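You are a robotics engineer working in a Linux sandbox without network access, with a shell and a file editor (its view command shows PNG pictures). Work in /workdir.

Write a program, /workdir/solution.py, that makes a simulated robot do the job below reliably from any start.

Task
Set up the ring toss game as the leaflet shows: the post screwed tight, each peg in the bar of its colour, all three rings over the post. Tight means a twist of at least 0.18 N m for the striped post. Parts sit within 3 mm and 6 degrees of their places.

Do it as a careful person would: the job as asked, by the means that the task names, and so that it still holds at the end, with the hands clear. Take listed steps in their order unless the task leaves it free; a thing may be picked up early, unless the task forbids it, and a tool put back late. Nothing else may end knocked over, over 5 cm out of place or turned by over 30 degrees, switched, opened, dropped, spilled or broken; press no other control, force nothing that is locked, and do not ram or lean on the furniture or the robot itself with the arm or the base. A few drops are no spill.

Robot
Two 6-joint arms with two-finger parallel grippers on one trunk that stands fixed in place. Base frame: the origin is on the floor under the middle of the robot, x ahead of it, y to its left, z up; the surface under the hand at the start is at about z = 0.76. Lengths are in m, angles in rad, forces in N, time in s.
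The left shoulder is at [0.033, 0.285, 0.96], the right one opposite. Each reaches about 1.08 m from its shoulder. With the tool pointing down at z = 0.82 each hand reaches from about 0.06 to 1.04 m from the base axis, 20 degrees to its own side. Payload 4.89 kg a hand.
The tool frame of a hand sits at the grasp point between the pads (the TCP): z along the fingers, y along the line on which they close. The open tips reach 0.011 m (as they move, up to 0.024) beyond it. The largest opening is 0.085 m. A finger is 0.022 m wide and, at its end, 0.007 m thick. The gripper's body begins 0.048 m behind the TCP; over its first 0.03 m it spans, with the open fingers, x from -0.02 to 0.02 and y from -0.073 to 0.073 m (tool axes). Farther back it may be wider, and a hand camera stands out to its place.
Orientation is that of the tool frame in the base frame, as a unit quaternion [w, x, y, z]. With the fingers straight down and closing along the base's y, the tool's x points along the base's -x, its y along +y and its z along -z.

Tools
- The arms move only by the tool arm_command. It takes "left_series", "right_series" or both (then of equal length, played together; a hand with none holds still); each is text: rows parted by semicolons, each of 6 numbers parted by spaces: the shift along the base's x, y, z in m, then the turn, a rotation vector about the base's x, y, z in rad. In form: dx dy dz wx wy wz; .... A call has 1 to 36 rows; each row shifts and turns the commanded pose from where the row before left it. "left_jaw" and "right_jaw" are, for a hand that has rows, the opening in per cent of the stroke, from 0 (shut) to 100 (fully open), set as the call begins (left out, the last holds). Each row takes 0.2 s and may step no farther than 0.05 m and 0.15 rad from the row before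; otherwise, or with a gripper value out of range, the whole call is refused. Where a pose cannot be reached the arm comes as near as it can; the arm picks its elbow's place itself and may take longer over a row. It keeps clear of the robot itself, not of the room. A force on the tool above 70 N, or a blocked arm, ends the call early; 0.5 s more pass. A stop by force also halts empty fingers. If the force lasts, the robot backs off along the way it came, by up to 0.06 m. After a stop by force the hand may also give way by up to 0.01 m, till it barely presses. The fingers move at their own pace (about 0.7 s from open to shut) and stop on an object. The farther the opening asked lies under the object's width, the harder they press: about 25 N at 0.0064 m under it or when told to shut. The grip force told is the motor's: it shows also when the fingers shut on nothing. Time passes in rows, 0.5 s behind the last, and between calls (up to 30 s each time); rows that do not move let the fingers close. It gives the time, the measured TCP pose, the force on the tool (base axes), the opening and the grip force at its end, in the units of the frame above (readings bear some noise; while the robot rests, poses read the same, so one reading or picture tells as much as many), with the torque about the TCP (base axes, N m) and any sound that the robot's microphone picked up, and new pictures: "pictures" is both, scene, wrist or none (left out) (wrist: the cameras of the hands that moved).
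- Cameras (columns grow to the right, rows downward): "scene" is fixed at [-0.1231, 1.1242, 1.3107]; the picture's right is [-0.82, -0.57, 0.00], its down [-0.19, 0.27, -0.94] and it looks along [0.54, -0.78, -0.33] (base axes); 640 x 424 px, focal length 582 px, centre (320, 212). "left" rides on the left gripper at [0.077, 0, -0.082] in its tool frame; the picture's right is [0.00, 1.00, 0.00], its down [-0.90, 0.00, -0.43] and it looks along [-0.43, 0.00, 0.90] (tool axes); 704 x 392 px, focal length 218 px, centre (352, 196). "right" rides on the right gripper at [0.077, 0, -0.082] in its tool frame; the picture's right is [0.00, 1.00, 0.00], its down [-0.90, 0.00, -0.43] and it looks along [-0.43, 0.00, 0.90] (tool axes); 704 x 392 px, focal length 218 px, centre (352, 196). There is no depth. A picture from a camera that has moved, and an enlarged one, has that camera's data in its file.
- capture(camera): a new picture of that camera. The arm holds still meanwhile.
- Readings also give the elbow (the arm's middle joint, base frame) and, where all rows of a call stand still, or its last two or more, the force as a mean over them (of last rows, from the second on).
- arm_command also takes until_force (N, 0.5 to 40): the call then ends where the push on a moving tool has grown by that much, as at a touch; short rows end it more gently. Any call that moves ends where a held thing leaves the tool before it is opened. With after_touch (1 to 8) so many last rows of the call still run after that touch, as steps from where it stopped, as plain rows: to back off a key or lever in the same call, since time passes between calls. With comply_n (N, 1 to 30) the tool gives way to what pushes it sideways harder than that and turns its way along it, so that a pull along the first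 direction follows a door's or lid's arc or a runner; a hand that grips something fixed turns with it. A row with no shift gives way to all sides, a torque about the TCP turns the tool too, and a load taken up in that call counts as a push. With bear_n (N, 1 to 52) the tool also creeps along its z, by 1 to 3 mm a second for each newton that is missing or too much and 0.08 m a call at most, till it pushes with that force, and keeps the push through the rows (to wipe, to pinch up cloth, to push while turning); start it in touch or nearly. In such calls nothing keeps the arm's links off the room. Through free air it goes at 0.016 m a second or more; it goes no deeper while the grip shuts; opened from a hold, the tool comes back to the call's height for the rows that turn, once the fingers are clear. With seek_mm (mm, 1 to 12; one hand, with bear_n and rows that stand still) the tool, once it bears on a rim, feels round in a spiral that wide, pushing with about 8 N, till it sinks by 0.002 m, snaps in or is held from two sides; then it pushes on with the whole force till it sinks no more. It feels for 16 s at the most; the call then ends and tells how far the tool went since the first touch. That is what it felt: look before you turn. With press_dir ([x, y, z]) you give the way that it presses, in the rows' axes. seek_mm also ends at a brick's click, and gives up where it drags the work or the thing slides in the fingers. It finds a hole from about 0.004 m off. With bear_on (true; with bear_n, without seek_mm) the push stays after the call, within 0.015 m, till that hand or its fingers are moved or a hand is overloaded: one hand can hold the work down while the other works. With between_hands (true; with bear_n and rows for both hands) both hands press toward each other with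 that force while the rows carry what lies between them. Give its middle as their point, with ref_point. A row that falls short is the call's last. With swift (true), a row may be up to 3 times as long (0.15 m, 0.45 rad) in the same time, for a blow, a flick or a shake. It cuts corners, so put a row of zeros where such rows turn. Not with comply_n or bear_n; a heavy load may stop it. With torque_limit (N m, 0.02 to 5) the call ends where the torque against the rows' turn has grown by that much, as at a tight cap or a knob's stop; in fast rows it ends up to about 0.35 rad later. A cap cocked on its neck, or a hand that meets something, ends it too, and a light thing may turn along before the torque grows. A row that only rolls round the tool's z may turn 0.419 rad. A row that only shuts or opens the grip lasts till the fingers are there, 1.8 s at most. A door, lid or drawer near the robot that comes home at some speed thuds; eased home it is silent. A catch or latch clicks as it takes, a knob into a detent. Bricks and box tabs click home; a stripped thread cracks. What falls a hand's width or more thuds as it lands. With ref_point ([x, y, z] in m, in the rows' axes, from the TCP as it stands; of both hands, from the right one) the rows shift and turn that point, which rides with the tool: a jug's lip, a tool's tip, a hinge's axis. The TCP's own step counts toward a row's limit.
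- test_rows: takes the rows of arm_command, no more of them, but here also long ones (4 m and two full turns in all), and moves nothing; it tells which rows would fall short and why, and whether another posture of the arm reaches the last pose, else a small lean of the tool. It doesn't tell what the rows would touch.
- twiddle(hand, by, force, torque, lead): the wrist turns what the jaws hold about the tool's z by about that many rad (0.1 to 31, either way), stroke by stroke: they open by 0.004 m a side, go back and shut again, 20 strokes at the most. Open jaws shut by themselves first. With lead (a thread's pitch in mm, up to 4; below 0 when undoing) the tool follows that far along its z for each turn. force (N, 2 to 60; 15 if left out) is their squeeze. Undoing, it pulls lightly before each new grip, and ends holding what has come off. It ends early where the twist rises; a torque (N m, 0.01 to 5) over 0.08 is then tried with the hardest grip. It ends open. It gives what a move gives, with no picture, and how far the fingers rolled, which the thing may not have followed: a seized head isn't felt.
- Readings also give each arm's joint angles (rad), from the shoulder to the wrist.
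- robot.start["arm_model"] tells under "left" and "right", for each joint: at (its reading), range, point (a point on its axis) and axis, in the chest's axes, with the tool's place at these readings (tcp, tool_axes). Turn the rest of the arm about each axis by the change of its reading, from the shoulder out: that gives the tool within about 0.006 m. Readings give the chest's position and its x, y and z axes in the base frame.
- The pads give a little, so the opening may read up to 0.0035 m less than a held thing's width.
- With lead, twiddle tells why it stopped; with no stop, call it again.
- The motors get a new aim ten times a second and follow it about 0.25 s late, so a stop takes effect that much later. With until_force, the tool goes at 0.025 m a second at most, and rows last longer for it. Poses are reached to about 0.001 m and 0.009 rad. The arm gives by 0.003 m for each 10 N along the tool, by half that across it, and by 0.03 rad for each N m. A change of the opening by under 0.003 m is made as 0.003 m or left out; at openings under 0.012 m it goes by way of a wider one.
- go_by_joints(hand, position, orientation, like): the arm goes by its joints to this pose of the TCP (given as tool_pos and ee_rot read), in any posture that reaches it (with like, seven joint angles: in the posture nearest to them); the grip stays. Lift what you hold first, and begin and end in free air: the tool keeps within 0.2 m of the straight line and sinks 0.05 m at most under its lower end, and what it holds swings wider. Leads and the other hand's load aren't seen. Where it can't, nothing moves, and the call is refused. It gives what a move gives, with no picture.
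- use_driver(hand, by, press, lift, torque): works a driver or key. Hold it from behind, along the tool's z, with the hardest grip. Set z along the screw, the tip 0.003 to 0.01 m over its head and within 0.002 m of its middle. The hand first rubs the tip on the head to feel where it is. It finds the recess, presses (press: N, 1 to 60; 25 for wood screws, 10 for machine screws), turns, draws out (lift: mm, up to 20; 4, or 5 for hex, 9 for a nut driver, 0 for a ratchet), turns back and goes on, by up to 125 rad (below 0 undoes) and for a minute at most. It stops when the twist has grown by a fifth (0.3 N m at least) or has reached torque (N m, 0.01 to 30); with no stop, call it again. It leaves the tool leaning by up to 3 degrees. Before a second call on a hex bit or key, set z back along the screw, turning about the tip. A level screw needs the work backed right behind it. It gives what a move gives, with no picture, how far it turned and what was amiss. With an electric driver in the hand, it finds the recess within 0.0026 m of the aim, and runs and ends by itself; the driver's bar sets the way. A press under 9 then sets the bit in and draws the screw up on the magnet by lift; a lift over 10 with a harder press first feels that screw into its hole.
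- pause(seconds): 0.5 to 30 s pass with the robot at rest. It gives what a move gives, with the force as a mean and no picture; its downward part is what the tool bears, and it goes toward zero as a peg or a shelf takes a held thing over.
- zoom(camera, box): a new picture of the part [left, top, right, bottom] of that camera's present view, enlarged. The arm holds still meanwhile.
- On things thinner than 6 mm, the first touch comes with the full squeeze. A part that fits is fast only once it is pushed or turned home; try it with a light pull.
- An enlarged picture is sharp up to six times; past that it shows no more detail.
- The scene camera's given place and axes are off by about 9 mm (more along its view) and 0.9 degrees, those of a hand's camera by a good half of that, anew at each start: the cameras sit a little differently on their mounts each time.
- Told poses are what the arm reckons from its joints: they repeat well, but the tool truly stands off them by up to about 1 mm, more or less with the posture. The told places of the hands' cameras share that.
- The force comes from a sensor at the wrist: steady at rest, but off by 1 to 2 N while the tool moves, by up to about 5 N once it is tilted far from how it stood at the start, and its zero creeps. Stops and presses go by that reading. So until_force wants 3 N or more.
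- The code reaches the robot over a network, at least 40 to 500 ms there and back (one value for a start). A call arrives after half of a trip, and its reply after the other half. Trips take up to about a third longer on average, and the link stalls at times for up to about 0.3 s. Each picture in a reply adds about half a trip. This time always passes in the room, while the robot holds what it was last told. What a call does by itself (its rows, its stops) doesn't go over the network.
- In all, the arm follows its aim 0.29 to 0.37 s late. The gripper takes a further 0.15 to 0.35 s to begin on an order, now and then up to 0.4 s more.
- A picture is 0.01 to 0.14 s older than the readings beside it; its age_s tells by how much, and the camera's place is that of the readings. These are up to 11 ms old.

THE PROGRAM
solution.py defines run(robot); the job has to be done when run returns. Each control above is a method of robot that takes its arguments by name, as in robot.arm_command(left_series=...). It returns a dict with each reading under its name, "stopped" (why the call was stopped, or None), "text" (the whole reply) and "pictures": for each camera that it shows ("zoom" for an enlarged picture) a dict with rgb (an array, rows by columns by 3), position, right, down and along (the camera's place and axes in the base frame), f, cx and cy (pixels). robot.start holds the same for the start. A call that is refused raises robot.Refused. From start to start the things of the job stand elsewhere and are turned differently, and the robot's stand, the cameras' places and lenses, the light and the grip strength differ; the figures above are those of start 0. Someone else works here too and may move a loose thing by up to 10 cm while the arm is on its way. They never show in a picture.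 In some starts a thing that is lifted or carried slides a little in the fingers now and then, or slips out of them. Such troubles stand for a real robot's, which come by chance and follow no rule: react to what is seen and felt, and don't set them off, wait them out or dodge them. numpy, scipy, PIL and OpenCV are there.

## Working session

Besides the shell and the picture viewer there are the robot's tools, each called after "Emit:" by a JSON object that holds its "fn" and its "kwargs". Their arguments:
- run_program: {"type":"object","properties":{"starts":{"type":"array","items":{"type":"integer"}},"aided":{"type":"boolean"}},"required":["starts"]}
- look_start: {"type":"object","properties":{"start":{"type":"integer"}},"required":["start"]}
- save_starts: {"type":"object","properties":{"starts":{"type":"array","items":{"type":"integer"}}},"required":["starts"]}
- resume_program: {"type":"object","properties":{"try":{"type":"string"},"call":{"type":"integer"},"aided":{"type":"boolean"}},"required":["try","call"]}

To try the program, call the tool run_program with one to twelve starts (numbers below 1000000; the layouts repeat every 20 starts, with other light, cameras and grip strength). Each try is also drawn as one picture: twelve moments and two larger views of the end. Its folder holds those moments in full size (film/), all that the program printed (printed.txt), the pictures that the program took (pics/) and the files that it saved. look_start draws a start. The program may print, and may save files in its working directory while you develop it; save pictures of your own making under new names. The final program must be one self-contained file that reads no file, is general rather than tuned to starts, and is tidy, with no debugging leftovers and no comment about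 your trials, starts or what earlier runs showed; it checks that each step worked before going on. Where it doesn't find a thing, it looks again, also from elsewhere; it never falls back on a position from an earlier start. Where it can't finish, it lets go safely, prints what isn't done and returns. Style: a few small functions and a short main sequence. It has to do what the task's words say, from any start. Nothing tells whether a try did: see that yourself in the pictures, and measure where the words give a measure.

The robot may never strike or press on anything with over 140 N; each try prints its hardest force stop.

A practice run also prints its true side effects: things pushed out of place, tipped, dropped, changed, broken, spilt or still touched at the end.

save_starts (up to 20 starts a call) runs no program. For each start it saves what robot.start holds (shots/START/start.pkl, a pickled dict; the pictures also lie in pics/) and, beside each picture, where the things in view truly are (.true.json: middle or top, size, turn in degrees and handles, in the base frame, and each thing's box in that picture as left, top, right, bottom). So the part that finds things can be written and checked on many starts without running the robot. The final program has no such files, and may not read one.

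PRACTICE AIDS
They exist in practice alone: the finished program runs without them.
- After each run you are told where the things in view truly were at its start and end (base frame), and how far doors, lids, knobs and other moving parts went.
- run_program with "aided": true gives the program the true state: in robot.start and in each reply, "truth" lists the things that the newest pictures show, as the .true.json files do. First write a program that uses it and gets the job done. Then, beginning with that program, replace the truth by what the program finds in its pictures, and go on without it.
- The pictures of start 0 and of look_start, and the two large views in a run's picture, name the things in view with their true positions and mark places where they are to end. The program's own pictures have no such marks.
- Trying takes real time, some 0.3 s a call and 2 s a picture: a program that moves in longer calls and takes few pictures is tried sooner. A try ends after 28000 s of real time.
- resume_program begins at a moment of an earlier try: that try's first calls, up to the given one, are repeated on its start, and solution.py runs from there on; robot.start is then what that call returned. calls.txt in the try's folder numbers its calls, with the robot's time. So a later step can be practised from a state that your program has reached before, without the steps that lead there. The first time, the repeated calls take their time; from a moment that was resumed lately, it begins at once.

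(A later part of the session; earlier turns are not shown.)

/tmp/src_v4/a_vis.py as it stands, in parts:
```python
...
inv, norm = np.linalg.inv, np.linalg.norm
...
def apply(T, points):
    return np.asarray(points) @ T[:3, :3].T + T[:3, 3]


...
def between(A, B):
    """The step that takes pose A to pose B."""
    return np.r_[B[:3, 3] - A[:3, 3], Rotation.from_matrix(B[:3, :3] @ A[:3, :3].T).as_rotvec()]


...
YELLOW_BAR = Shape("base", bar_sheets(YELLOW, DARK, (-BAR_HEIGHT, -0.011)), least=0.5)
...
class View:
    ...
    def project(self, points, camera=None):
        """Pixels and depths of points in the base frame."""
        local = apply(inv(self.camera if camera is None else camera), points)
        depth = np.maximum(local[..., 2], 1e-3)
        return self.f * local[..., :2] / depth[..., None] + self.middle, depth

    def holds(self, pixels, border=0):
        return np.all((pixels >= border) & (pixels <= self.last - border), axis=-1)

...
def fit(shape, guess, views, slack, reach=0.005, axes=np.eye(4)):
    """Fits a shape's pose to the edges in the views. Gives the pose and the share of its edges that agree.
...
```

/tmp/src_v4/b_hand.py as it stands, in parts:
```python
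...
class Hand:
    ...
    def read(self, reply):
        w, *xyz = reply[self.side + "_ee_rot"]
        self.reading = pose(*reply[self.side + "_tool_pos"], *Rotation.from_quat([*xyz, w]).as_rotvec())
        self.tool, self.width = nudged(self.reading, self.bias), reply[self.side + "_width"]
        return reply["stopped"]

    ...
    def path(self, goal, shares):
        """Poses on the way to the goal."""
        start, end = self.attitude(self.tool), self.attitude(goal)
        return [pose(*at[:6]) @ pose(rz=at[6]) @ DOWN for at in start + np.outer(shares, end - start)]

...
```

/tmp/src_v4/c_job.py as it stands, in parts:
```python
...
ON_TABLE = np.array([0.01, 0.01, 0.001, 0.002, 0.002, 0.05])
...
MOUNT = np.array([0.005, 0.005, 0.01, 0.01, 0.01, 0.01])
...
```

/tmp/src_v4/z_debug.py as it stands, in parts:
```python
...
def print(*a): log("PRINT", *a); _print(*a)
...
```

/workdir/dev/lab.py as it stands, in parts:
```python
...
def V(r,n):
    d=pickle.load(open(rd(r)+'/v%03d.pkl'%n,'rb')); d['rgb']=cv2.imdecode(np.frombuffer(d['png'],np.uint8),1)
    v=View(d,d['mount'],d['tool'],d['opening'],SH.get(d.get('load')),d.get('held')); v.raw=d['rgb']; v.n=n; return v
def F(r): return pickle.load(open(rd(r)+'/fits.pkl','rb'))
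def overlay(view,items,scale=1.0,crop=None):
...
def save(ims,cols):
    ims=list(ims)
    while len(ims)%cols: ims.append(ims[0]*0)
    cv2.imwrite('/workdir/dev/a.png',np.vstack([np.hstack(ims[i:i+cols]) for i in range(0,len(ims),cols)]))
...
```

```bash
cd /workdir; sed -n 1,330p src/c_job.py
```

```text
# ---------------------------------------------------------------- the job

ROUGH = np.array([0.01, 0.01, 0.01, 0.1, 0.1, 0.1])
LEVEL = np.array([0.005, 0.005, 0.005, 0.002, 0.002, 0.05])
ON_TABLE = np.array([0.01, 0.01, 0.001, 0.002, 0.002, 0.05])
IN_FINGERS = np.array([0.001, 0.0005, 0.002, 0.003, 0.01, 0.003])
MOUNT = np.array([0.005, 0.005, 0.01, 0.01, 0.01, 0.01])
SEEN, GLIMPSED = 0.5, 0.35
FEELS = [{}, {"seek_mm": 2}, {"seek_mm": 2}, {"seek_mm": 5}]


def refine(shape, guess, views):
    """Fits a part whose pose is roughly known; one that stands nearly level is taken to stand level."""
    T, support = fit(shape, guess, views, ROUGH / 2, 0.006)
    return fit(shape, level(T, heading(T)), views, LEVEL, 0.003) if tilt(T) < 0.05 else (T, support)


def detect(shape, views, lies, low, high):
    """The poses between low and high (x, y) in which the views show this shape, the surest first."""
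    guesses = [guess for view in views for guess in candidates(shape, view, lies, low, high, 8)]
    fits = [fit(shape, guess, views, ROUGH, 0.006) for guess in guesses]
    return [T for T, support in sorted(fits, key=lambda f: -f[1]) if support > SEEN]


class Job:
    """The two hands and what they know of the table.

    cross is the yellow bar with all that is built into it, and built lists those parts. placed is a part that has
    been put in but not checked yet. fixed holds points on the rack and on the things at the back of the table.
    The parts lie between x = front and x = back, to both sides of y = centre.
    """

    def __init__(self, robot):
        self.troubles = Trouble, robot.Refused
        self.left, self.right = self.hands = Hand(robot, "left"), Hand(robot, "right")
        self.busy, self.cross, self.placed, self.loose, self.built = self.left, None, None, [], []
        self.fixed, self.front, self.back, self.centre, self.under_way = np.zeros((0, 3)), 0.3, 1.0, 0.0, False

    # ------------------------------------------------------------ getting about

    def obstacles(self, without=None):
        points = [part.points for part in [self.cross, *self.loose] if part is not without]
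        if self.placed not in (None, without):
            points.append(apply(self.cross.T, self.placed.points))
        return np.concatenate([self.fixed, *points])

    def travel(self, hand, goal, jaw=None):
        """Goes up as far as is needed to clear everything, over to the goal and down to it."""
        def clear(tool):
            cargo = hand.load and box_gap(hand.load.shape.box, tool @ hand.held, obstacles) < 0.02
            return not cargo and hand.clearance(tool, max(hand.width, jaw or 0), obstacles) > 0.012

        obstacles, way = self.obstacles(), hand.path(goal, np.linspace(0, 1, 20))
        for floor in min(hand.tool[2, 3], goal[2, 3]) + np.arange(0, 0.25, 0.015):
            if all(clear(raised(tool, max(floor - tool[2, 3], 0))) for tool in way):
                break
        if goal[2, 3] < TABLE + 0.17:
            floor = max(floor, min(hand.tool[2, 3], goal[2, 3] + 0.04))
        if floor > hand.tool[2, 3] + 0.002:
            hand.rise(floor - hand.tool[2, 3])
        hand.go(raised(goal, max(floor - goal[2, 3], 0)), jaw)
        if floor > goal[2, 3] + 0.002:
            hand.reach(goal)

    def park(self, hand):
        x, y, _ = self.cross.T[:3, 3]
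        rest = hand.over(x - 0.12, y + 0.45 * hand.sign, 0.3)
        if distance(hand.tool, rest) > 0.1:
            self.travel(hand, rest)

    def other(self, hand):
        return self.right if hand is self.left else self.left

    def use(self, hand):
        """Makes this the working hand and takes the other one out of its way."""
        self.park(self.other(hand))
        self.busy = hand
        return hand

    def hand_for(self, y):
        """The hand for work at this y."""
        side = y - self.cross.T[1, 3]
        return self.use(self.busy if abs(side) < 0.13 else self.left if side > 0 else self.right)

    # ------------------------------------------------------------ finding and measuring

    def find_cross(self, hand, shape, T):
        """Looks from several places for the cross, as far as it is built, round the pose T."""
        hand.rise(max(TABLE + 0.24 - hand.tool[2, 3], 0))
        lies = [pose(z=TABLE + BAR_HEIGHT, rz=heading(T) - np.pi / 2) @ turn for turn in turns(45, np.pi)]
        for shift in ((0, 0), (0.1, 0), (0, 0.12), (-0.1, 0), (0, -0.12)):
            hand.go(hand.over(*T[:2, 3] + shift, 0.3))
            for found in detect(shape, [hand.look()], lies, (self.front, -0.4), (self.back, 0.4)):
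                return pose(*found[:2, 3], TABLE + BAR_HEIGHT, rz=heading(found))
        raise Trouble("the yellow bar is not to be seen")

    def calibrate(self, hand):
        """Finds how the camera sits on the hand, from views of the yellow bar with the hand turned."""
        views, T = [], self.cross.T
        for height, yaw in ((0.22, 0), (0.18, hand.sign), (0.18, -hand.sign), (0.11, 0)):
            self.travel(hand, hand.over(*T[:2, 3], height, yaw))
            views.append(hand.look(self.cross.points))
        for reach in (0.015, 0.004):
            T, support = fit(YELLOW_BAR, T, views, np.r_[ON_TABLE, MOUNT], reach)
        self.cross.T = T
        self.see_cross(hand, views[-1:])
        if support < 0.7:
            raise Trouble("the views of the yellow bar do not agree")
        hand.mount = inv(views[0].told) @ views[0].camera

    def see_cross(self, hand, views):
        """Measures the cross again; if it has gone from its place, looks for it and starts the step anew."""
        T, support = fit(self.cross.shape, self.cross.T, views, ON_TABLE, 0.006)
        if support < self.cross.shape.least:
            self.cross.T = self.find_cross(hand, self.cross.shape, self.cross.T)
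            raise Trouble("the cross was not where it had been")
        self.cross.T = T

    def lacks(self, shape):
        """Whether a part of this shape is not accounted for."""
        return sum(part.shape is shape for part in [*self.loose, *self.built, self.placed] if part) < shape.count

    def note(self, part):
        """Takes a part for a loose one, unless it is known already."""
        known = [other.middle for other in self.loose]
        known += [apply(self.cross.T, other.middle) for other in [*self.built, self.placed] if other]
        if self.lacks(part.shape) and all(norm(part.middle - middle) > 0.016 for middle in known):
            self.loose.append(part)

    def survey(self, y):
        """Notes the loose parts on the stretch of table round this y; once the job is under way, also fallen ones."""
        hand, views = self.hand_for(y), []
        for dx, dy in ((-0.2, -0.05), (-0.15, 0.05)):
            self.travel(hand, hand.over(self.back + dx, y + dy, 0.25), OPEN)
            views.append(hand.look())
        self.loose = [part for part in self.loose if abs(part.middle[1] - y) > 0.2]
        for fallen, shape in product(range(1 + self.under_way), (RED_BAR, POST, RING, YELLOW_PEG, RED_PEG)):
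            lies, back = (shape.lies, self.back + 0.06) if fallen else (shape.stands, self.back)
            if self.lacks(shape):
                for T in detect(shape, views, lies, (self.front, y - 0.25), (back, y + 0.25)):
                    self.note(Part(shape, T))

    def get_ready(self):
        """Finds the yellow bar, sets both cameras right on it and looks over the table."""
        if not self.cross:
            ahead = pose(self.left.tool[0, 3] + 0.08, 0.05)
            self.cross = Part(YELLOW_BAR, self.find_cross(self.left, YELLOW_BAR, ahead))
            self.front, self.back = self.cross.T[0, 3] + [-0.2, 0.14]
            self.centre = self.cross.T[1, 3]
            ys, zs = np.mgrid[-0.8:0.8:0.025, 0:0.28:0.025].reshape(2, -1)
            self.fixed = np.c_[self.back + 0.55 * zs, ys, TABLE + zs]
        for hand in self.hands:
            self.calibrate(self.use(hand))
        for side in (-1, 1):
            self.survey(self.centre + 0.32 * side)
        rack = np.mgrid[-0.016:0.017:0.008, -0.04:0.041:0.008, 0:1].reshape(3, -1).T
        pegs = [part for part in self.loose if part.shape in (YELLOW_PEG, RED_PEG)]
        self.fixed = np.concatenate([self.fixed] + [rack + peg.T[:3, 3] for peg in pegs])
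        self.under_way = True

    def find(self, target):
        """The loose part that is nearest to this place and fits it; if none is known, looks over the table for one."""
        place = apply(self.cross.T, target.middle)
        stretches = [self.centre + dy for dy in (-0.45, -0.15, 0.15, 0.45)]
        stretches.sort(key=lambda y: abs(y - self.busy.tool[1, 3]))
        while not (parts := [part for part in self.loose if part.shape is target.shape]):
            if not stretches:
                raise Trouble(f"no {target.shape.name} is to be seen")
            self.survey(stretches.pop(0))
        return min(parts, key=lambda part: norm(part.middle - place))

    def see_part(self, hand, part, views):
        """Measures a loose part again with one more view; if it is not there any more, forgets it."""
        views.append(hand.look(part.points))
        T, _ = refine(part.shape, part.T, views)
        if fit(part.shape, T, views[-1:], ROUGH / 10, 0.0015)[1] < part.shape.least:
            self.loose.remove(part)
            raise Trouble(f"the {part.shape.name} was not where it had been")
        part.T = T

    def see_load(self, hand, view):
        """Measures how the part sits in the fingers; it may have slid or swung in them."""
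        guesses = [raised(hand.tool @ hand.taken, -0.006 * k) for k in (0, -1, 1, 2, 3)]
        axes = pose(rz=heading(hand.tool @ ACROSS)) @ ACROSS
        guesses += [pose(*0.005 * k * axes[:3, 0]) @ guesses[0] for k in (-1, 1)]
        guesses += [hand.tool @ pose(ry=0.12 * k) @ hand.taken for k in (-2, -1, 1, 2)]
        fits = [fit(hand.load.shape, guess, [view], IN_FINGERS, 0.004, axes) for guess in guesses]
        T, support = max(fits, key=lambda f: f[1] + 0.06 * (f is fits[0]))
        if support > GLIMPSED:
            hand.held = inv(hand.tool) @ T

    def inspect(self, part):
        """Looks from two sides at the part just placed, and gives its pose on the cross."""
        place, views = apply(self.cross.T, part.T[:3, 3]), []
        hand = self.hand_for(place[1])
        points = np.r_[apply(self.cross.T, part.points), self.cross.points]
        for yaw in (0.7, -0.7):
            self.travel(hand, hand.over(*place[:2], 0.19, yaw))
            views.append(hand.look(points[norm(points[:, :2] - place[:2], axis=1) < 0.1]))
        self.see_cross(hand, views)
        guesses = [self.cross.T @ part.T]
        if part.shape is RING:
            lies = [pose(z=place[2]) @ turn for turn in turns(18, np.pi / 2)]
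            for view in views:
                guesses += candidates(RING, view, lies, place[:2] - 0.018, place[:2] + 0.018, 2)
        T, support = max((refine(part.shape, guess, views) for guess in guesses), key=lambda f: f[1])
        if support < GLIMPSED:
            self.placed = None
            raise Trouble(f"the {part.shape.name} is not in its place")
        return inv(self.cross.T) @ T

    def accept(self, part):
        self.cross.shape, self.placed = self.cross.shape.joined(part.shape, part.T), None
        self.built.append(part)

    def check(self, part):
        """Makes sure that a part sits in its place; if it does not, it counts as loose again."""
        T = self.inspect(part)
        if distance(T, part.T) > 0.0025 or tilt(T) > 0.08:
            self.placed = None
            self.loose.append(Part(part.shape, self.cross.T @ T))
            raise Trouble(f"the {part.shape.name} does not sit well")
        self.accept(part)

    # ------------------------------------------------------------ taking and setting down

    def spun(self, hand, shape, T, held):
        """The place T, turned about its axis as suits the hand best, and the merit of that.

        A ring's place is also set aside towards the gripper, which needs that room to pass down the post.
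        """
        aside = pose(*0.009 * (shape is RING) * unit(apply(inv(held), [0, 0, -0.035]) * [1, 1, 0]))
        tools, obstacles = [T @ turn @ aside @ inv(held) for turn in turns(shape.spins)], self.obstacles()
        apart = norm(obstacles[:, :2] - apply(T, shape.middle)[:2], axis=1) > 0.065
        tool, merit = hand.best(tools, shape.opening, obstacles[apart])
        return tool @ held, merit

    def choose_grip(self, hand, part, T):
        """The grip, in the part's frame, that serves best both to take it and to set it down at T, and its merit."""
        options = []
        for group in grips(part):
            tool, merit = hand.best(group, part.shape.opening, self.obstacles(part))
            options.append((inv(part.T) @ tool, merit + self.spun(hand, part.shape, T, inv(tool) @ part.T)[1]))
        return max(options, key=lambda option: option[1])

    def take(self, hand, part, grip, views):
        self.travel(hand, raised(part.T @ grip, 0.07))
        self.see_part(hand, part, views)
        hand.reach(part.T @ grip)
        self.see_part(hand, part, views)
        hand.stay(0)
        self.loose.remove(part)
        if abs(hand.width - part.shape.grip) > 0.004:
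            raise Trouble(f"the fingers missed the {part.shape.name}")
        hand.load = part
        hand.held = hand.taken = inv(hand.tool) @ part.T

    def put_down(self, hand, T):
        """Sets the held part down at T, as a loose part."""
        part = Part(hand.load.shape, T)
        hand.rise(0.03)
        self.travel(hand, raised(T @ inv(hand.held), 0.025))
        hand.go(raised(hand.tool, -0.028), until_force=TOUCH)
        hand.let_go(part.shape.opening)
        self.loose.append(part)
        hand.rise(0.06)

    def lay_anew(self, hand, part, place, views):
        """Lays a fallen peg or post between two arms of the cross, pointing so that it can be gripped for its place."""
        shape = part.shape
        lie = pose(z=shape.grip / 2 - BAR_HEIGHT, ry=np.pi / 2) @ pose(z=-shape.box[0, 0, 2])
        spots = [self.cross.T @ turn @ pose(0.036, 0.036, rz=yaw) @ lie for turn in turns(4) for yaw in (0.4, 0.8, 1.2)]
        options = [(spot, *self.choose_grip(hand, part, spot), self.choose_grip(hand, Part(shape, spot), place)[1])
                   for spot in spots]
        spot, grip, _, _ = max(options, key=lambda option: sum(option[2:]))
        self.take(hand, part, grip, views)
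        self.put_down(hand, self.spun(hand, shape, spot, hand.held)[0])

    def fetch(self, target, laid_anew=False):
        """Grips a loose part for this place, unless a hand has one already. Gives the hand that holds it."""
        if self.busy.load:
            return self.busy
        part, place, views = self.find(target), self.cross.T @ target.T, []
        hand = self.hand_for(part.middle[1])
        self.travel(hand, hand.over(*part.middle[:2], part.middle[2] - TABLE + 0.17), part.shape.opening)
        self.see_part(hand, part, views)
        grip, merit = self.choose_grip(hand, part, place)
        if part.fallen and merit < -0.015 and not laid_anew:
            self.lay_anew(hand, part, place, views)
            return self.fetch(target, laid_anew=True)
        self.take(hand, part, grip, views)
        return hand

    def line_up(self, hand, target, height):
        """Brings the held part this high over its place on the cross. Gives the tool pose that seats it."""
        def seat():
            return self.cross.T @ place @ inv(hand.held)

        place = inv(self.cross.T) @ self.spun(hand, target.shape, self.cross.T @ target.T, hand.held)[0]
        hand.rise(0.04)
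        self.travel(hand, raised(seat(), height + 0.018))
        for _ in range(5):
            view = hand.look()
            self.see_cross(hand, [view])
            self.see_load(hand, view)
            error = between(hand.tool, raised(seat(), height))
            if norm(error[:2]) < 0.0006 and abs(error[2]) < 0.003 and norm(error[3:]) < 0.01:
                break
            hand.go(raised(seat(), height))
        return seat()

    def insert(self, hand, target, height, short, feels):
        """Brings the held part from this height to at most this short of its seat, feeling its way off an edge."""
        off = apply(inv(self.cross.T @ target.T), (hand.tool @ hand.held)[:3, 3])
        if norm(off[:2]) < 0.002 and off[2] < short:
            return
        seat = self.line_up(hand, target, height)
        hand.go(raised(seat, -0.002), until_force=TOUCH)
        for feel in feels:
            if hand.tool[2, 3] > seat[2, 3] + short:
                hand.stay(bear_n=10, press_dir=[0, 0, -1], **feel)
        if hand.tool[2, 3] > seat[2, 3] + short:
            raise Trouble(f"the {target.shape.name} does not go down into its place")

    def release(self, hand, part):
        hand.let_go(part.shape.opening)
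        self.placed = part
        hand.rise(0.05)
```

```bash
cd /workdir; sed -n 330,600p src/c_job.py; cat dev/lab.py; cat src/z_debug.py
```

```text
        hand.rise(0.05)

    def steady(self, hand):
        """Holds the cross by one of its arms."""
        options = [T for T in steadying_grips(self.cross.T) if T[0, 2] > 0 > T[1, 2] * hand.sign]
        grip = inv(self.cross.T) @ hand.best(options, 0.055, self.obstacles(self.cross))[0]
        for height in (0.1, 0.04):
            self.travel(hand, raised(self.cross.T @ grip, height), 0.055)
            self.see_cross(hand, [hand.look()])
        hand.reach(self.cross.T @ grip)
        hand.stay(0)
        if abs(hand.width - RED_BAR.grip) > 0.004:
            raise Trouble("the fingers missed the cross")

    def push_ring(self, ring, further):
        """Pushes a ring with the fingertips, till the post stands in its middle."""
        options, obstacles, (x, y) = [], self.obstacles(ring), ring.T[:2, 3]
        tips = pose(0.0435 - further, 0, ring.T[2, 3] + 0.002, ry=0.3) @ pose(0.011, 0, 0.024) @ DOWN
        for hand, askew in product(self.hands, np.linspace(-1, 1, 9)):
            side = pose(rz=np.arctan2(y, x) + askew)
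            tools = [self.cross.T @ side @ tips @ turn for turn in turns(2)]
            tool, merit = hand.best(tools, 0.025, obstacles)
            options.append((merit - 0.015 * abs(askew) + 0.01 * (hand is self.busy), hand, side, tool))
        _, hand, side, tool = max(options, key=lambda option: option[0])
        end = inv(self.cross.T) @ tool
        start = pose(*side[:3, 0] * (np.hypot(x, y) + further + 0.006)) @ end
        self.use(hand)
        self.travel(hand, raised(self.cross.T @ start, 0.03), 0.025)
        self.see_cross(hand, [hand.look()])
        hand.reach(self.cross.T @ start)
        hand.go(self.cross.T @ end, until_force=TOUCH)
        hand.go(raised(self.cross.T @ start, 0.005))

    # ------------------------------------------------------------ the leaflet's steps

    def lay_bar(self, bar):
        if not self.placed:
            hand = self.fetch(bar)
            self.insert(hand, bar, 0.03, 0.003, FEELS)
            self.release(hand, bar)
        self.check(bar)

    def screw_post(self, post):
        if not self.placed:
            hand = self.fetch(post)
            helper = self.other(hand)
            self.steady(helper)
            self.insert(hand, post, STUD + 0.007, STUD - 0.002, FEELS)
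            if norm(hand.held[:2, 3]) > 0.003 or tilt(hand.held @ DOWN) > 0.035:
                hand.let_go(POST.opening)
                raise Trouble("the post has to be gripped anew, along its axis")
            if not hand.screw():
                raise Trouble("the post does not come tight")
            self.placed = post
            hand.rise(0.07)
            helper.let_go(0.055)
            helper.rise(0.05)
        self.check(post)

    def set_peg(self, peg):
        if not self.placed:
            hand = self.fetch(peg)
            self.insert(hand, peg, TENON + 0.007, TENON - 0.006, FEELS)
            hand.stay(bear_n=13, press_dir=[0, 0, -1])
            self.release(hand, peg)
        self.check(peg)

    def hang_ring(self, ring):
        if not self.placed:
            ring.T = pose(z=ring.T[2, 3])
            if not self.busy.load and distance(self.find(ring).T, self.cross.T @ ring.T) < 0.02:
                self.loose.remove(self.find(ring))
                self.placed = ring
            else:
                hand = self.fetch(ring)
                self.insert(hand, ring, POST_HEIGHT + 0.02 - ring.T[2, 3], 0.006, [])
                hand.let_go(0.025)
                self.placed = ring
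                hand.go(hand.tool @ pose(z=-0.03))
        for pushes in range(5):
            T = self.inspect(ring)
            ring.T = pose(*T[:2, 3], ring.T[2, 3], rz=heading(T))
            if norm(T[:2, 3]) < 0.0015 + 0.0002 * pushes:
                return self.accept(ring)
            self.push_ring(ring, 0.0003 * pushes)
        raise Trouble("the ring does not come to the middle")

    # ------------------------------------------------------------ when a step fails, and at the end

    def free_hands(self):
        for hand in self.hands:
            if not hand.load and hand.tool[2, 3] < TABLE + 0.15:
                hand.let_go(min(hand.width + 0.015, OPEN))
                hand.rise(0.06)

    def put_back(self):
        """Sets a held part down where it was taken from."""
        if self.busy.load:
            self.put_down(self.busy, self.busy.load.T)

    def look_again(self):
        """Looks over the table where the working hand is, and at the cross."""
        if not self.busy.load:
            self.survey(self.busy.tool[1, 3])
        self.travel(self.busy, self.busy.over(*self.cross.T[:2, 3], 0.24))
        self.see_cross(self.busy, [self.busy.look()])

    def attempt(self, step, *arguments):
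        """Does a step; after trouble frees the hands, looks again and repeats it. Tells whether it is done."""
        for tried in range(9):
            try:
                self.free_hands()
                if tried in (3, 6):
                    self.put_back()
                if tried and self.under_way:
                    self.look_again()
                step(*arguments)
                return True
            except self.troubles as trouble:
                print(f"A step failed: {trouble}.")
        return False

    def finish(self):
        """Puts back what is still held and takes the hands clear."""
        self.under_way = False
        self.put_back()
        for hand in self.hands if self.cross else ():
            self.park(hand)


def leaflet(job):
    """The steps in the leaflet's order, each with the part's place on the cross."""
    steps = [(job.lay_bar, Part(RED_BAR, ACROSS)), (job.screw_post, Part(POST, pose()))]
    steps += [(job.set_peg, Part(shape, arm @ pose(along)))
              for shape, arm in ((YELLOW_PEG, pose()), (RED_PEG, ACROSS)) for along in (-HOLE_AT, HOLE_AT)]
    return steps + [(job.hang_ring, Part(RING, pose(z=(k + 0.5) * RING_HEIGHT))) for k in range(3)]


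def run(robot):
    job = Job(robot)
    steps = leaflet(job)
    if job.attempt(job.get_ready):
        while steps and job.attempt(*steps[0]):
            del steps[0]
    job.attempt(job.finish)
    print("Not in place: " + ", ".join(part.shape.name for _, part in steps) if steps else "The game is set up.")
import sys,pickle,glob,os
for f in ('a_vis','b_hand','c_job'): exec(open(f'/workdir/src/{f}.py').read())
np.set_printoptions(precision=4,suppress=True,linewidth=170)
SH={s.name:s for s in (YELLOW_BAR,RED_BAR,POST,RING,RED_PEG,YELLOW_PEG)}
class _J: lay_bar=screw_post=set_peg=hang_ring=None
_s=YELLOW_BAR
for _k,(_,_p) in enumerate(leaflet(_J)): SH['base%d'%_k]=_s; _s=_s.joined(_p.shape,_p.T)
SH['cross']=CROSS=SH['base1']; SH['yellow bar']=YELLOW_BAR
def mm(A,B):
    d=between(A,B); return np.round(np.r_[d[:3]*1000,np.degrees(d[3:])],1)
def rd(r): return '/workdir/runs/%03d_start%s'%(int(r.split('/')[0]),r.split('/')[1]) if '/' in str(r) else glob.glob('/workdir/runs/%03d_*'%int(r))[0]
def V(r,n):
    d=pickle.load(open(rd(r)+'/v%03d.pkl'%n,'rb')); d['rgb']=cv2.imdecode(np.frombuffer(d['png'],np.uint8),1)
    v=View(d,d['mount'],d['tool'],d['opening'],SH.get(d.get('load')),d.get('held')); v.raw=d['rgb']; v.n=n; return v
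def F(r): return pickle.load(open(rd(r)+'/fits.pkl','rb'))
def overlay(view,items,scale=1.0,crop=None):
    im=cv2.resize(view.raw[...,::-1].copy(),None,fx=scale,fy=scale,interpolation=cv2.INTER_CUBIC)
    for shape,T in items:
        o=outline(shape,T,view); p,at,n,_=find_edges(shape,T,view,0.001)
        ok={tuple(q) for q,m in zip(p,np.sum((view.project(apply(T,p))[0]-at)*n,1)) if abs(m)<0.8+0.0004*view.f/distance(view.camera,T)}
        for q,u in zip(o[0],o[1]): cv2.circle(im,tuple(np.rint(((u+0.5)*scale-0.5)*16).astype(int)),18,(0,255,0) if tuple(q) in ok else (255,0,255),-1,cv2.LINE_AA,4)
    if crop:
        shape,T=items[0]; u=(view.project(apply(T,shape.middle))[0]*scale).astype(int)
        im=cv2.copyMakeBorder(im,900,900,900,900,0); im=im[900+u[1]-crop[1]//2:900+u[1]+crop[1]//2,900+u[0]-crop[0]//2:900+u[0]+crop[0]//2]
    cv2.putText(im,str(view.n),(4,18),0,0.6,(0,255,0),2)
    return im
def save(ims,cols):
    ims=list(ims)
    while len(ims)%cols: ims.append(ims[0]*0)
    cv2.imwrite('/workdir/dev/a.png',np.vstack([np.hstack(ims[i:i+cols]) for i in range(0,len(ims),cols)]))
if __name__=='__main__':
    r=sys.argv[1]; sc=float(sys.argv[2]); fits=F(r) if os.path.exists(rd(r)+'/fits.pkl') else []
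    ims=[]
    for n in map(int,sys.argv[4:]):
        last={}
        for f in fits:
            if n in f[3] and f[0] not in('detect','<listcomp>') and (f[1] not in last or f[0]!='see_load' or f[8]>last[f[1]][1]): last[f[1]]=(f[7],f[8])
        ims.append(overlay(V(r,n),[(SH[k],t[0]) for k,t in last.items()],sc))
    save(ims,int(sys.argv[3]))


# ================================================================ DEBUG
import pickle, sys, time, traceback
np.set_printoptions(precision=4, suppress=True, linewidth=170)
def mm(A, B):
    d = between(A, B); return np.round(np.r_[d[:3] * 1000, np.degrees(d[3:])], 1)
NOW = {"t": 0, "n": 0, "calls": 0, "job": None, "depth": 0}
_print = print
def log(*a):
    with open("log.txt", "a") as f: _print(f"[{NOW['calls']} {NOW['t']:.0f}s]", *a, file=f)
def print(*a): log("PRINT", *a); _print(*a)
STATES = {}
def snapshot():
    j = NOW["job"]
    if j is None: return
    P = lambda p: p and (p.shape.name, p.T.copy())
    d = {k: v for k, v in vars(j).items() if isinstance(v, (int, float, np.ndarray)) and k != "fixed"}
    d.update(busy=j.busy.side, placed=P(j.placed), cross=P(j.cross), loose=[P(p) for p in j.loose], built=[P(p) for p in j.built])
    for h in (j.left, j.right): d[h.side] = dict(mount=h.mount, bias=h.bias, load=P(h.load), held=h.held, taken=h.taken)
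    STATES[NOW["calls"]] = d; STATES["fixed"] = j.fixed
def restore(robot, d):
    SH = {s.name: s for s in (YELLOW_BAR, RED_BAR, POST, RING, RED_PEG, YELLOW_PEG)}; SH["cross"] = SH["yellow bar"] = YELLOW_BAR
    robot.start = dict(robot.start, pictures={s: dict(f=217.9, cx=352.0, cy=196.0) for s in ("left", "right")})
    robot.start["chest position"] = [0, 0, 0.96]; robot.start["arm_model"] = {s: dict(point=[[0.06, y, 0]]) for s, y in (("left", 0.42), ("right", -0.42))}
    if "left_tool_pos" not in robot.start: robot.start.update({k: v for k, v in robot.r.pause(seconds=0.5).items() if k != "pictures"}); NOW["calls"] += 1
    j = Job(robot); P = lambda p: p and Part(SH[p[0]], np.array(p[1]))
    for k, v in d.items():
        if k in ("left", "right"):
            h = getattr(j, k); vars(h).update(v); h.load = P(v["load"]); h.read(robot.start)
        elif k == "busy": j.busy = getattr(j, v)
        else: setattr(j, k, P(v) if k in ("cross", "placed") else [P(p) for p in v] if k in ("loose", "built") else v)
    for p in j.built: j.cross.shape = j.cross.shape.joined(p.shape, p.T)
    NOW["job"] = j
    return j
def carry_on(j):
    """Goes on from a restored state."""
    steps = leaflet(j)[len(j.built):]
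    if j.placed: steps[0][1].T = j.placed.T; j.placed = steps[0][1]
    if NOW.get("survey"): j.free_hands(); j.survey(j.busy.tool[1, 3])
    steps = steps[:NOW.get("steps", 9)]
    while steps and j.attempt(*steps[0]): del steps[0]
    j.attempt(j.finish); print("left", len(steps))
class Spy:
    def __init__(self, robot): self.r = robot; self.Refused = robot.Refused; self.start = robot.start
    def __getattr__(self, name):
        def call(**k):
            r = getattr(self.r, name)(**k); NOW["calls"] += 1; NOW["t"] = r.get("time", NOW["t"])
            snapshot()
            side = k.get("hand") or ("left" if "left_series" in k else "right")
            if name != "zoom" and (r["stopped"] or "bear_n" in k or name == "twiddle" or k.get(side + "_jaw") == 0 or "sound" in r["text"]):
                extra = " ".join(l for l in r["text"].split("\n") if l.startswith(("sound", "fingers", "strokes", "seek", "heard")))
                log("   ", name, side[0], {a: b for a, b in k.items() if "series" not in a and a not in("press_dir","hand")}, r[side + "_tool_pos"], r[side + "_width"], r[side + "_wrist_force"], r[side + "_gripper_force"], (r["stopped"] or "").replace("the force on the tool changed by as much as was asked; the commanded pose now lies on the row's line, as far along as the tool got", "TOUCH").replace("stopped in ", "")[:130], extra)
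            return r
        return call
_look = Hand.look
def look(self, points=None):
    v = _look(self, points); NOW["n"] += 1; v.n = NOW["n"]; return v
Hand.look = look
_View = View.__init__
def View_init(self, picture, mount, tool, opening, load=None, held=None):
    _View(self, picture, mount, tool, opening, load, held)
    d = {k: picture[k] for k in ("right", "down", "along", "position", "f", "cx", "cy")}
    d.update(png=cv2.imencode(".png", picture["rgb"])[1].tobytes(), mount=mount, tool=tool, opening=opening, load=load and load.name, held=held)
    pickle.dump(d, open(f"v{NOW['n'] + 1:03d}.pkl", "wb"))
View.__init__ = View_init
_fit = fit
FITS = []
def fit(shape, guess, views, slack, reach=0.005, axes=np.eye(4)):
    T, s = _fit(shape, guess, views, slack, reach, axes)
    who = sys._getframe(1).f_code.co_name
    FITS.append((who, shape.name + str(len(NOW["job"].built) if NOW["job"] else 0) * (shape.name == "base"), guess, [v.n for v in views], list(slack), reach, axes, T, s))
    if who not in ("<listcomp>", "detect", "see_load", "<genexpr>", "refine") and reach > 0.0015:
        log("   fit", who, shape.name, [v.n for v in views], T[:3, 3], mm(guess, T), round(s, 2))
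    return T, s
def traced(name, after=None):
    f = getattr(Job, name)
    def g(self, *a, **k):
        NOW["job"] = self
        if after is None: log(name, *[getattr(getattr(x, "shape", 0), "name", getattr(x, "side", "")) for x in a])
        before = a[0].held if name == "see_load" else None
        r = f(self, *a, **k)
        if after: after(self, r, before, *a)
        return r
    setattr(Job, name, g)
for n_ in ("lay_bar", "screw_post", "set_peg", "hang_ring", "steady"): traced(n_)
traced("push_ring", lambda j, r, b, *a: log("   pushed", j.busy.side, j.busy.attitude(j.busy.tool), np.round(j.busy.posture(j.busy.tool)[1:], 2)))
traced("survey", lambda j, r, b, *a: log("survey", np.round(a, 2), "; ".join(f"{p.shape.name} {p.middle.round(3)}" + f" tilt {tilt(p.T):.2f}" * int(tilt(p.T) > 0.05) for p in j.loose if abs(p.middle[1] - a[0]) < 0.25)))
traced("calibrate", lambda j, r, b, h: log("mount", h.side, between(np.eye(4), h.mount)))
traced("see_load", lambda j, r, b, h, v: log("   held", v.n, mm(b, h.held), np.round([f[-1] for f in FITS[-9:]], 2)))
traced("inspect", lambda j, r, b, p: log("   INSPECT", p.shape.name, mm(pose(0, 0, p.T[2, 3], rz=heading(r)) if p.shape is RING else level(p.T, heading(r)), r), np.round(max(f[-1] for f in FITS[-6:] if f[1] == p.shape.name), 2)))
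traced("see_part", lambda j, r, b, h, p, vs: log("   part", p.shape.name, vs[-1].n, p.T[:3, 3], round(tilt(p.T), 2), np.round([f[-1] for f in FITS[-2:]], 2)))
traced("line_up", lambda j, r, b, h, *a: log("   seat", h.attitude(r), mm(h.tool, r), np.round(h.posture(h.tool)[1:], 3)))
traced("choose_grip", lambda j, r, b, h, p, T: sys._getframe(2).f_code.co_name == "fetch" and log("   grip", h.attitude(p.T @ r[0]), round(r[1], 4)))
traced("lay_anew")
_run = run
def run(robot):
    t0 = time.time()
    try: _run(Spy(robot))
    except Exception: print(traceback.format_exc()[-400:])
    pickle.dump(FITS, open("fits.pkl", "wb")); pickle.dump(STATES, open("states.pkl", "wb")); log("END", round(time.time() - t0))
```

```bash
cd /workdir; head -40 runs/021_start72/log.txt; cat > /tmp/t1.py <<'E'
exec(open('/workdir/dev/lab.py').read().split("if __name__")[0])
import glob
for d in sorted(glob.glob('/workdir/runs/02[01]_*')+glob.glob('/workdir/runs/018_*')):
    r=os.path.basename(d); r='%d/%s'%(int(r[:3]),r.split('start')[1])
    try: fits=F(r)
    except Exception as e: continue
    out=[]
    cal=[f for f in fits if f[0]=='calibrate' and f[5]<0.01]
    seen=set()
    for f in cal:
        n=f[3][-1]; v=V(r,n)
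        side=len(seen)
        # find colours at top face
        T=f[7]
        pts=apply(T,np.array([[x,0,0] for x in (-0.1,-0.05,-0.04,0.04,0.05,0.1)]))
        px,_=v.project(pts); px=px[v.holds(px,2)]
        c=np.median([v.rgb[int(p[1]),int(p[0])] for p in px],0)
        out.append(f"{c.round()} y={(c[1]-c[2])/(c.max()+4):.2f} s={f[8]:.2f}")
    print(r,' | '.join(out[:1]+out[-1:]))
E
python3 /tmp/t1.py
```

```text
[13 31s]    fit calibrate base [2, 3, 4, 5] [0.7646 0.0541 0.7819] [ 5.2  1.  -0.1 -0.  -0.  -0. ] 0.75
[13 31s]    fit calibrate base [2, 3, 4, 5] [0.7646 0.0541 0.7819] [-0.  -0.  -0.1 -0.  -0.   0. ] 0.78
[13 31s]    fit see_cross base [5] [0.7647 0.0541 0.7819] [ 0.   0.   0.1 -0.  -0.   0. ] 0.74
[13 31s] mount left [ 0.0003  0.0039  0.0003 -0.005   0.0012  0.0003]
[23 64s]    fit calibrate base [6, 7, 8, 9] [0.7618 0.0534 0.782 ] [-2.9 -0.7  0.   0.   0.   0.3] 0.51
[23 64s]    fit calibrate base [6, 7, 8, 9] [0.7618 0.0534 0.782 ] [-0. -0.  0.  0. -0. -0.] 0.5
[23 64s]    fit see_cross base [9] [0.7617 0.0534 0.782 ] [-0.   0.  -0.   0.   0.   0.1] 0.41
[26 70s] PRINT A step failed: the cross was not where it had been.
[36 102s]    fit calibrate base [11, 12, 13, 14] [0.7644 0.0542 0.7819] [-0.2 -4.1 -0.1 -0.  -0.  -0.3] 0.62
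[36 102s]    fit calibrate base [11, 12, 13, 14] [0.7644 0.0542 0.7818] [-0.   0.  -0.1 -0.  -0.  -0. ] 0.63
[36 102s]    fit see_cross base [14] [0.7644 0.0543 0.782 ] [ 0.   0.   0.2 -0.  -0.   0. ] 0.69
[36 102s] PRINT A step failed: the views of the yellow bar do not agree.
[47 129s]    fit calibrate base [15, 16, 17, 18] [0.7644 0.0542 0.782 ] [ 0.1 -0.  -0.1 -0.   0.  -0.1] 0.68
[47 129s]    fit calibrate base [15, 16, 17, 18] [0.7644 0.0542 0.7819] [-0.  -0.  -0.1 -0.   0.  -0. ] 0.7
[47 129s]    fit see_cross base [18] [0.7644 0.0542 0.782 ] [-0.   0.   0.1 -0.  -0.   0. ] 0.72
[47 129s] PRINT A step failed: the views of the yellow bar do not agree.
[58 156s]    fit calibrate base [19, 20, 21, 22] [0.7646 0.0541 0.7819] [ 0.2 -0.1 -0.1 -0.  -0.   0. ] 0.7
[58 156s]    fit calibrate base [19, 20, 21, 22] [0.7646 0.0541 0.7818] [ 0.  -0.  -0.1 -0.  -0.  -0. ] 0.71
[58 156s]    fit see_cross base [22] [0.7646 0.0541 0.7819] [-0.  -0.   0.1 -0.  -0.   0. ] 0.81
[58 156s] mount left [ 0.0003  0.0044  0.0003 -0.0027  0.0011  0.0003]
[68 189s]    fit calibrate base [23, 24, 25, 26] [0.762  0.0531 0.7819] [-2.6 -1.   0.   0.  -0.   0.3] 0.49
[68 189s]    fit calibrate base [23, 24, 25, 26] [0.7619 0.0532 0.7819] [-0.1  0.   0.   0.  -0.  -0. ] 0.49
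[68 189s]    fit see_cross base [26] [0.762  0.0533 0.7819] [ 0.1  0.2 -0.   0.   0.   0.1] 0.4
[71 194s] PRINT A step failed: the cross was not where it had been.
[81 227s]    fit calibrate base [28, 29, 30, 31] [0.7646 0.0542 0.782 ] [ 0.2 -4.  -0.  -0.  -0.  -0.6] 0.64
[81 227s]    fit calibrate base [28, 29, 30, 31] [0.7646 0.0542 0.7819] [ 0.  0. -0.  0.  0. -0.] 0.65
[81 227s]    fit see_cross base [31] [0.7646 0.0543 0.7821] [-0.   0.1  0.2 -0.  -0.   0. ] 0.74
[81 227s] PRINT A step failed: the views of the yellow bar do not agree.
[92 254s]    fit calibrate base [32, 33, 34, 35] [0.7645 0.0541 0.7821] [-0.1 -0.1 -0.  -0.  -0.  -0. ] 0.65
[92 254s]    fit calibrate base [32, 33, 34, 35] [0.7645 0.0541 0.782 ] [ 0.  0. -0. -0. -0.  0.] 0.68
[92 254s]    fit see_cross base [35] [0.7645 0.0542 0.7821] [-0.   0.1  0.1 -0.  -0.   0. ] 0.78
[92 254s] PRINT A step failed: the views of the yellow bar do not agree.
[103 281s]    fit calibrate base [36, 37, 38, 39] [0.7645 0.0541 0.782 ] [-0.  -0.1 -0.1  0.  -0.  -0. ] 0.64
[103 281s]    fit calibrate base [36, 37, 38, 39] [0.7645 0.0541 0.782 ] [-0.  -0.  -0.1  0.  -0.   0. ] 0.66
[103 281s]    fit see_cross base [39] [0.7645 0.0542 0.782 ] [ 0.   0.1  0.  -0.  -0.   0. ] 0.77
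[103 281s] PRINT A step failed: the views of the yellow bar do not agree.
[114 308s]    fit calibrate base [40, 41, 42, 43] [0.7645 0.0541 0.7819] [ 0.  -0.1 -0.1 -0.  -0.  -0. ] 0.66
[114 308s]    fit calibrate base [40, 41, 42, 43] [0.7645 0.0541 0.7819] [ 0.  -0.  -0.1 -0.  -0.  -0. ] 0.69
[114 308s]    fit see_cross base [43] [0.7646 0.0541 0.782 ] [ 0.1 -0.   0.2 -0.  -0.   0. ] 0.7
[114 308s] PRINT A step failed: the views of the yellow bar do not agree.
18/44 [216. 180.  35.] y=0.66 s=0.95 | [222. 174.  35.] y=0.62 s=0.92
18/45 [205. 147.  24.] y=0.59 s=0.93 | [251. 207.  43.] y=0.64 s=0.91
18/46 [229. 152.  24.] y=0.55 s=0.95 | [193. 136.  23.] y=0.58 s=0.94
18/49 [217. 173.  31.] y=0.64 s=0.84 | [208. 173.  42.] y=0.62 s=0.93
18/50 [231. 198.  52.] y=0.62 s=0.82 | [216. 180.  48.] y=0.60 s=0.83
18/51 [209. 168.  30.] y=0.65 s=0.90 | [249. 188.  37.] y=0.60 s=0.89
18/52 [247. 199.  48.] y=0.61 s=0.92 | [211. 175.  47.] y=0.59 s=0.84
18/53 [252. 183.  32.] y=0.59 s=0.93 | [227. 185.  38.] y=0.64 s=0.91
18/55 [254. 215.  52.] y=0.63 s=0.75 | [201. 151.  30.] y=0.59 s=0.23
18/56 [232. 194.  43.] y=0.64 s=0.94 | [240. 206.  44.] y=0.66 s=0.91
18/58 [171. 118.  21.] y=0.55 s=0.91 | [177. 126.  25.] y=0.56 s=0.94
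18/59 [229. 187.  39.] y=0.64 s=0.88 | [236. 198.  47.] y=0.63 s=0.95
20/55 [245. 203.  45.] y=0.63 s=0.20 | [225. 172.  33.] y=0.60 s=0.92
21/60 [209. 165.  33.] y=0.62 s=0.95 | [236. 190.  41.] y=0.62 s=0.91
21/61 [203. 151.  29.] y=0.59 s=0.94 | [240. 188.  38.] y=0.61 s=0.93
21/62 [254. 205.  45.] y=0.62 s=0.93 | [244. 212.  62.] y=0.60 s=0.86
21/63 [234. 183.  36.] y=0.62 s=0.91 | [204. 158.  34.] y=0.59 s=0.91
21/64 [224. 175.  38.] y=0.60 s=0.92 | [229. 181.  39.] y=0.61 s=0.94
21/67 [218. 148.  26.] y=0.55 s=0.91 | [200. 150.  32.] y=0.58 s=0.90
21/68 [219. 189.  58.] y=0.59 s=0.91 | [234. 190.  38.] y=0.64 s=0.92
21/69 [235. 193.  47.] y=0.61 s=0.92 | [223. 183.  50.] y=0.59 s=0.90
21/72 [239. 209.  60.] y=0.61 s=0.78 | [237. 213.  75.] y=0.57 s=0.67
21/74 [255. 213.  42.] y=0.66 s=0.92 | [250. 206.  52.] y=0.61 s=0.93
21/75 [248. 193.  39.] y=0.61 s=0.94 | [232. 187.  40.] y=0.62 s=0.88
21/77 [220. 154.  27.] y=0.56 s=0.93 | [251. 182.  40.] y=0.56 s=0.91
```

```bash
cd /workdir; cat > /tmp/t2.py <<'E'
exec(open('/workdir/dev/lab.py').read().split("if __name__")[0])
r='21/72'
fits=F(r)
f=[f for f in fits if f[0]=='calibrate'][2]
vs=[V(r,n) for n in f[3]]
T=f[2]
for reach in (0.015,0.004):
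    T,s=fit(YELLOW_BAR,T,vs,np.r_[ON_TABLE,MOUNT],reach); print(T[:3,3],s, between(np.eye(4),inv(vs[0].told)@vs[0].camera))
save([overlay(v,[(YELLOW_BAR,T)],1.3) for v in vs],2)
E
python3 /tmp/t2.py; ls runs/021_start72; grep -i -A12 "true\|truly" runs/021_start72/*.txt | head -30
```

```text
[0.7618 0.0534 0.782 ] 0.5053571428571428 [-0.0011  0.0006  0.0003  0.0081 -0.0069 -0.0021]
[0.7618 0.0534 0.782 ] 0.5008944543828264 [-0.0013  0.0004  0.0002  0.0075 -0.0064 -0.0019]
calls.txt
film
film.png
fits.pkl
log.txt
pics
printed.txt
solution.py
states.pkl
v001.pkl
v002.pkl
v003.pkl
v004.pkl
v005.pkl
v006.pkl
v007.pkl
v008.pkl
v009.pkl
v010.pkl
v011.pkl
v012.pkl
v013.pkl
v014.pkl
v015.pkl
v016.pkl
v017.pkl
v018.pkl
v019.pkl
v020.pkl
v021.pkl
v022.pkl
v023.pkl
v024.pkl
v025.pkl
v026.pkl
v027.pkl
v028.pkl
v029.pkl
v030.pkl
v031.pkl
v032.pkl
v033.pkl
v034.pkl
v035.pkl
v036.pkl
v037.pkl
v038.pkl
v039.pkl
v040.pkl
v041.pkl
v042.pkl
v043.pkl
v044.pkl
v045.pkl
v046.pkl
v047.pkl
```

View /workdir/dev/a.png

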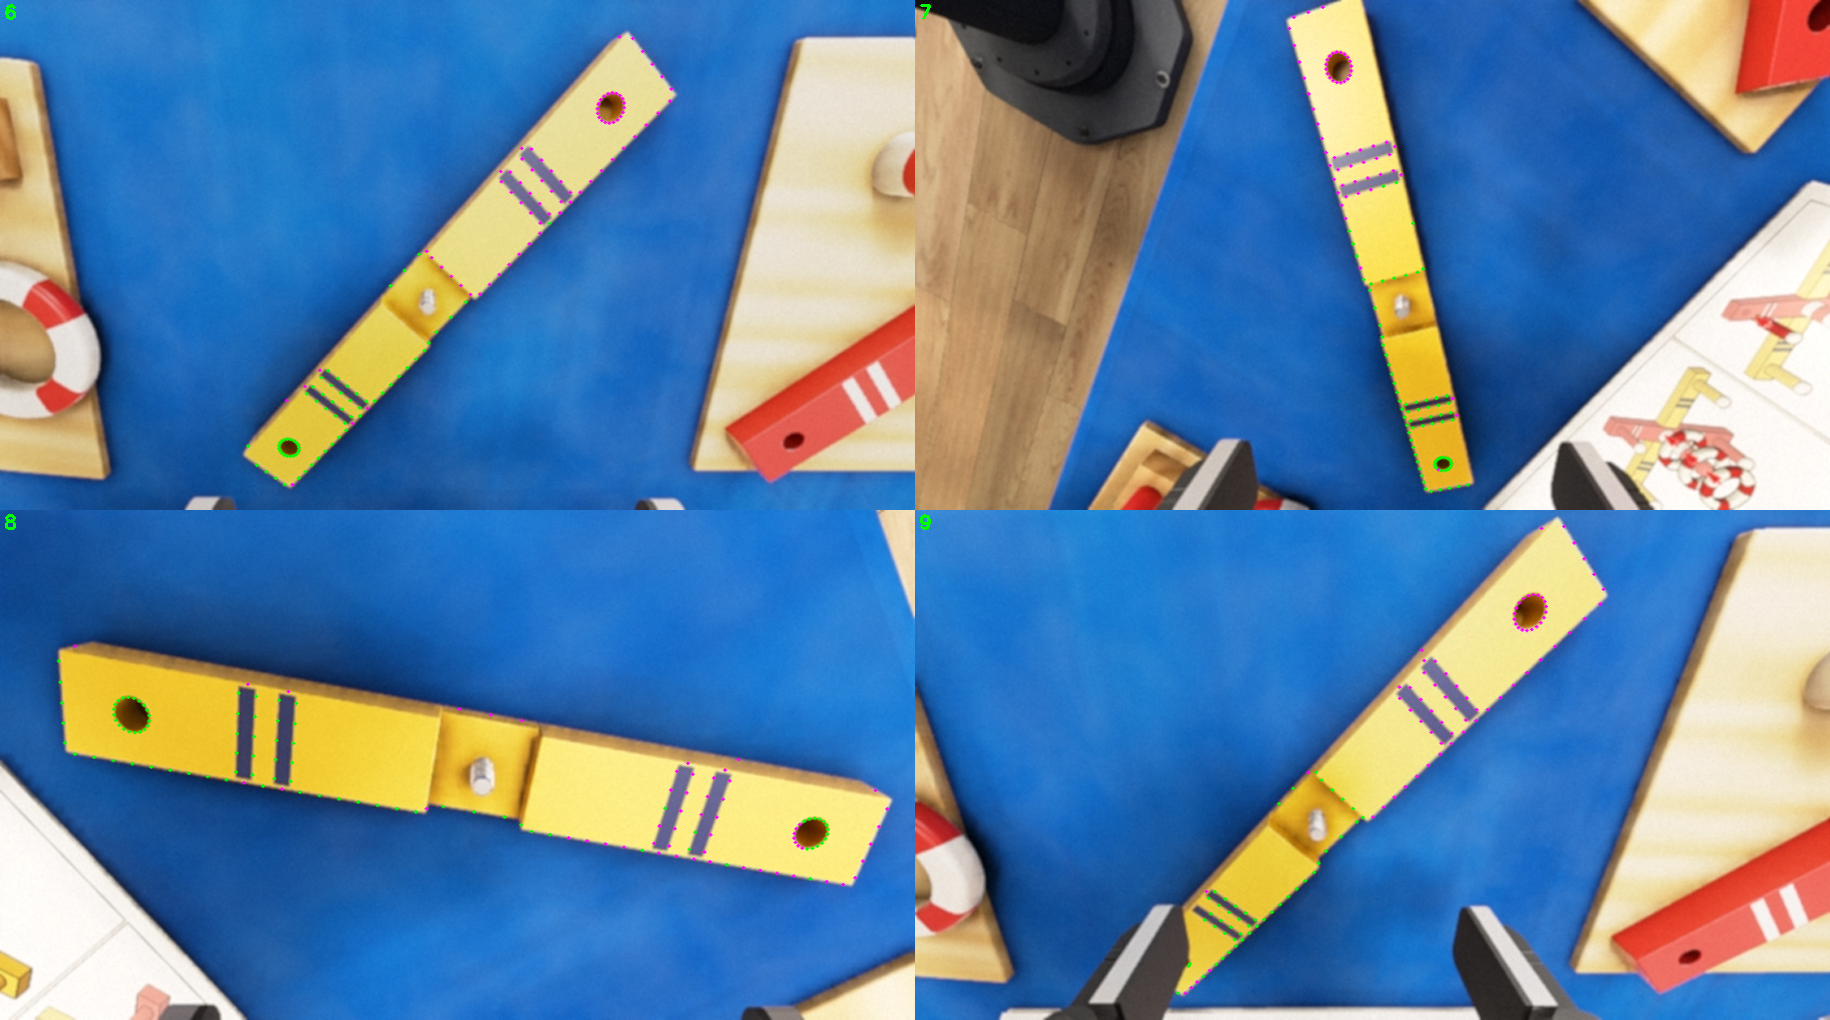

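```bash
cd /workdir; cat > /tmp/t3.py <<'E'
exec(open('/workdir/dev/lab.py').read().split("if __name__")[0])
ims=[]
for d in sorted(glob.glob('/workdir/runs/021_*')+glob.glob('/workdir/runs/018_*')):
    r=os.path.basename(d); r='%d/%s'%(int(r[:3]),r.split('start')[1])
    v=V(r,2); im=cv2.resize(v.raw[...,::-1].copy(),(352,196)); cv2.putText(im,r,(4,18),0,0.6,(0,255,0),2); ims.append(im)
save(ims,5)
E
python3 /tmp/t3.py
```

```text
(no output)
```

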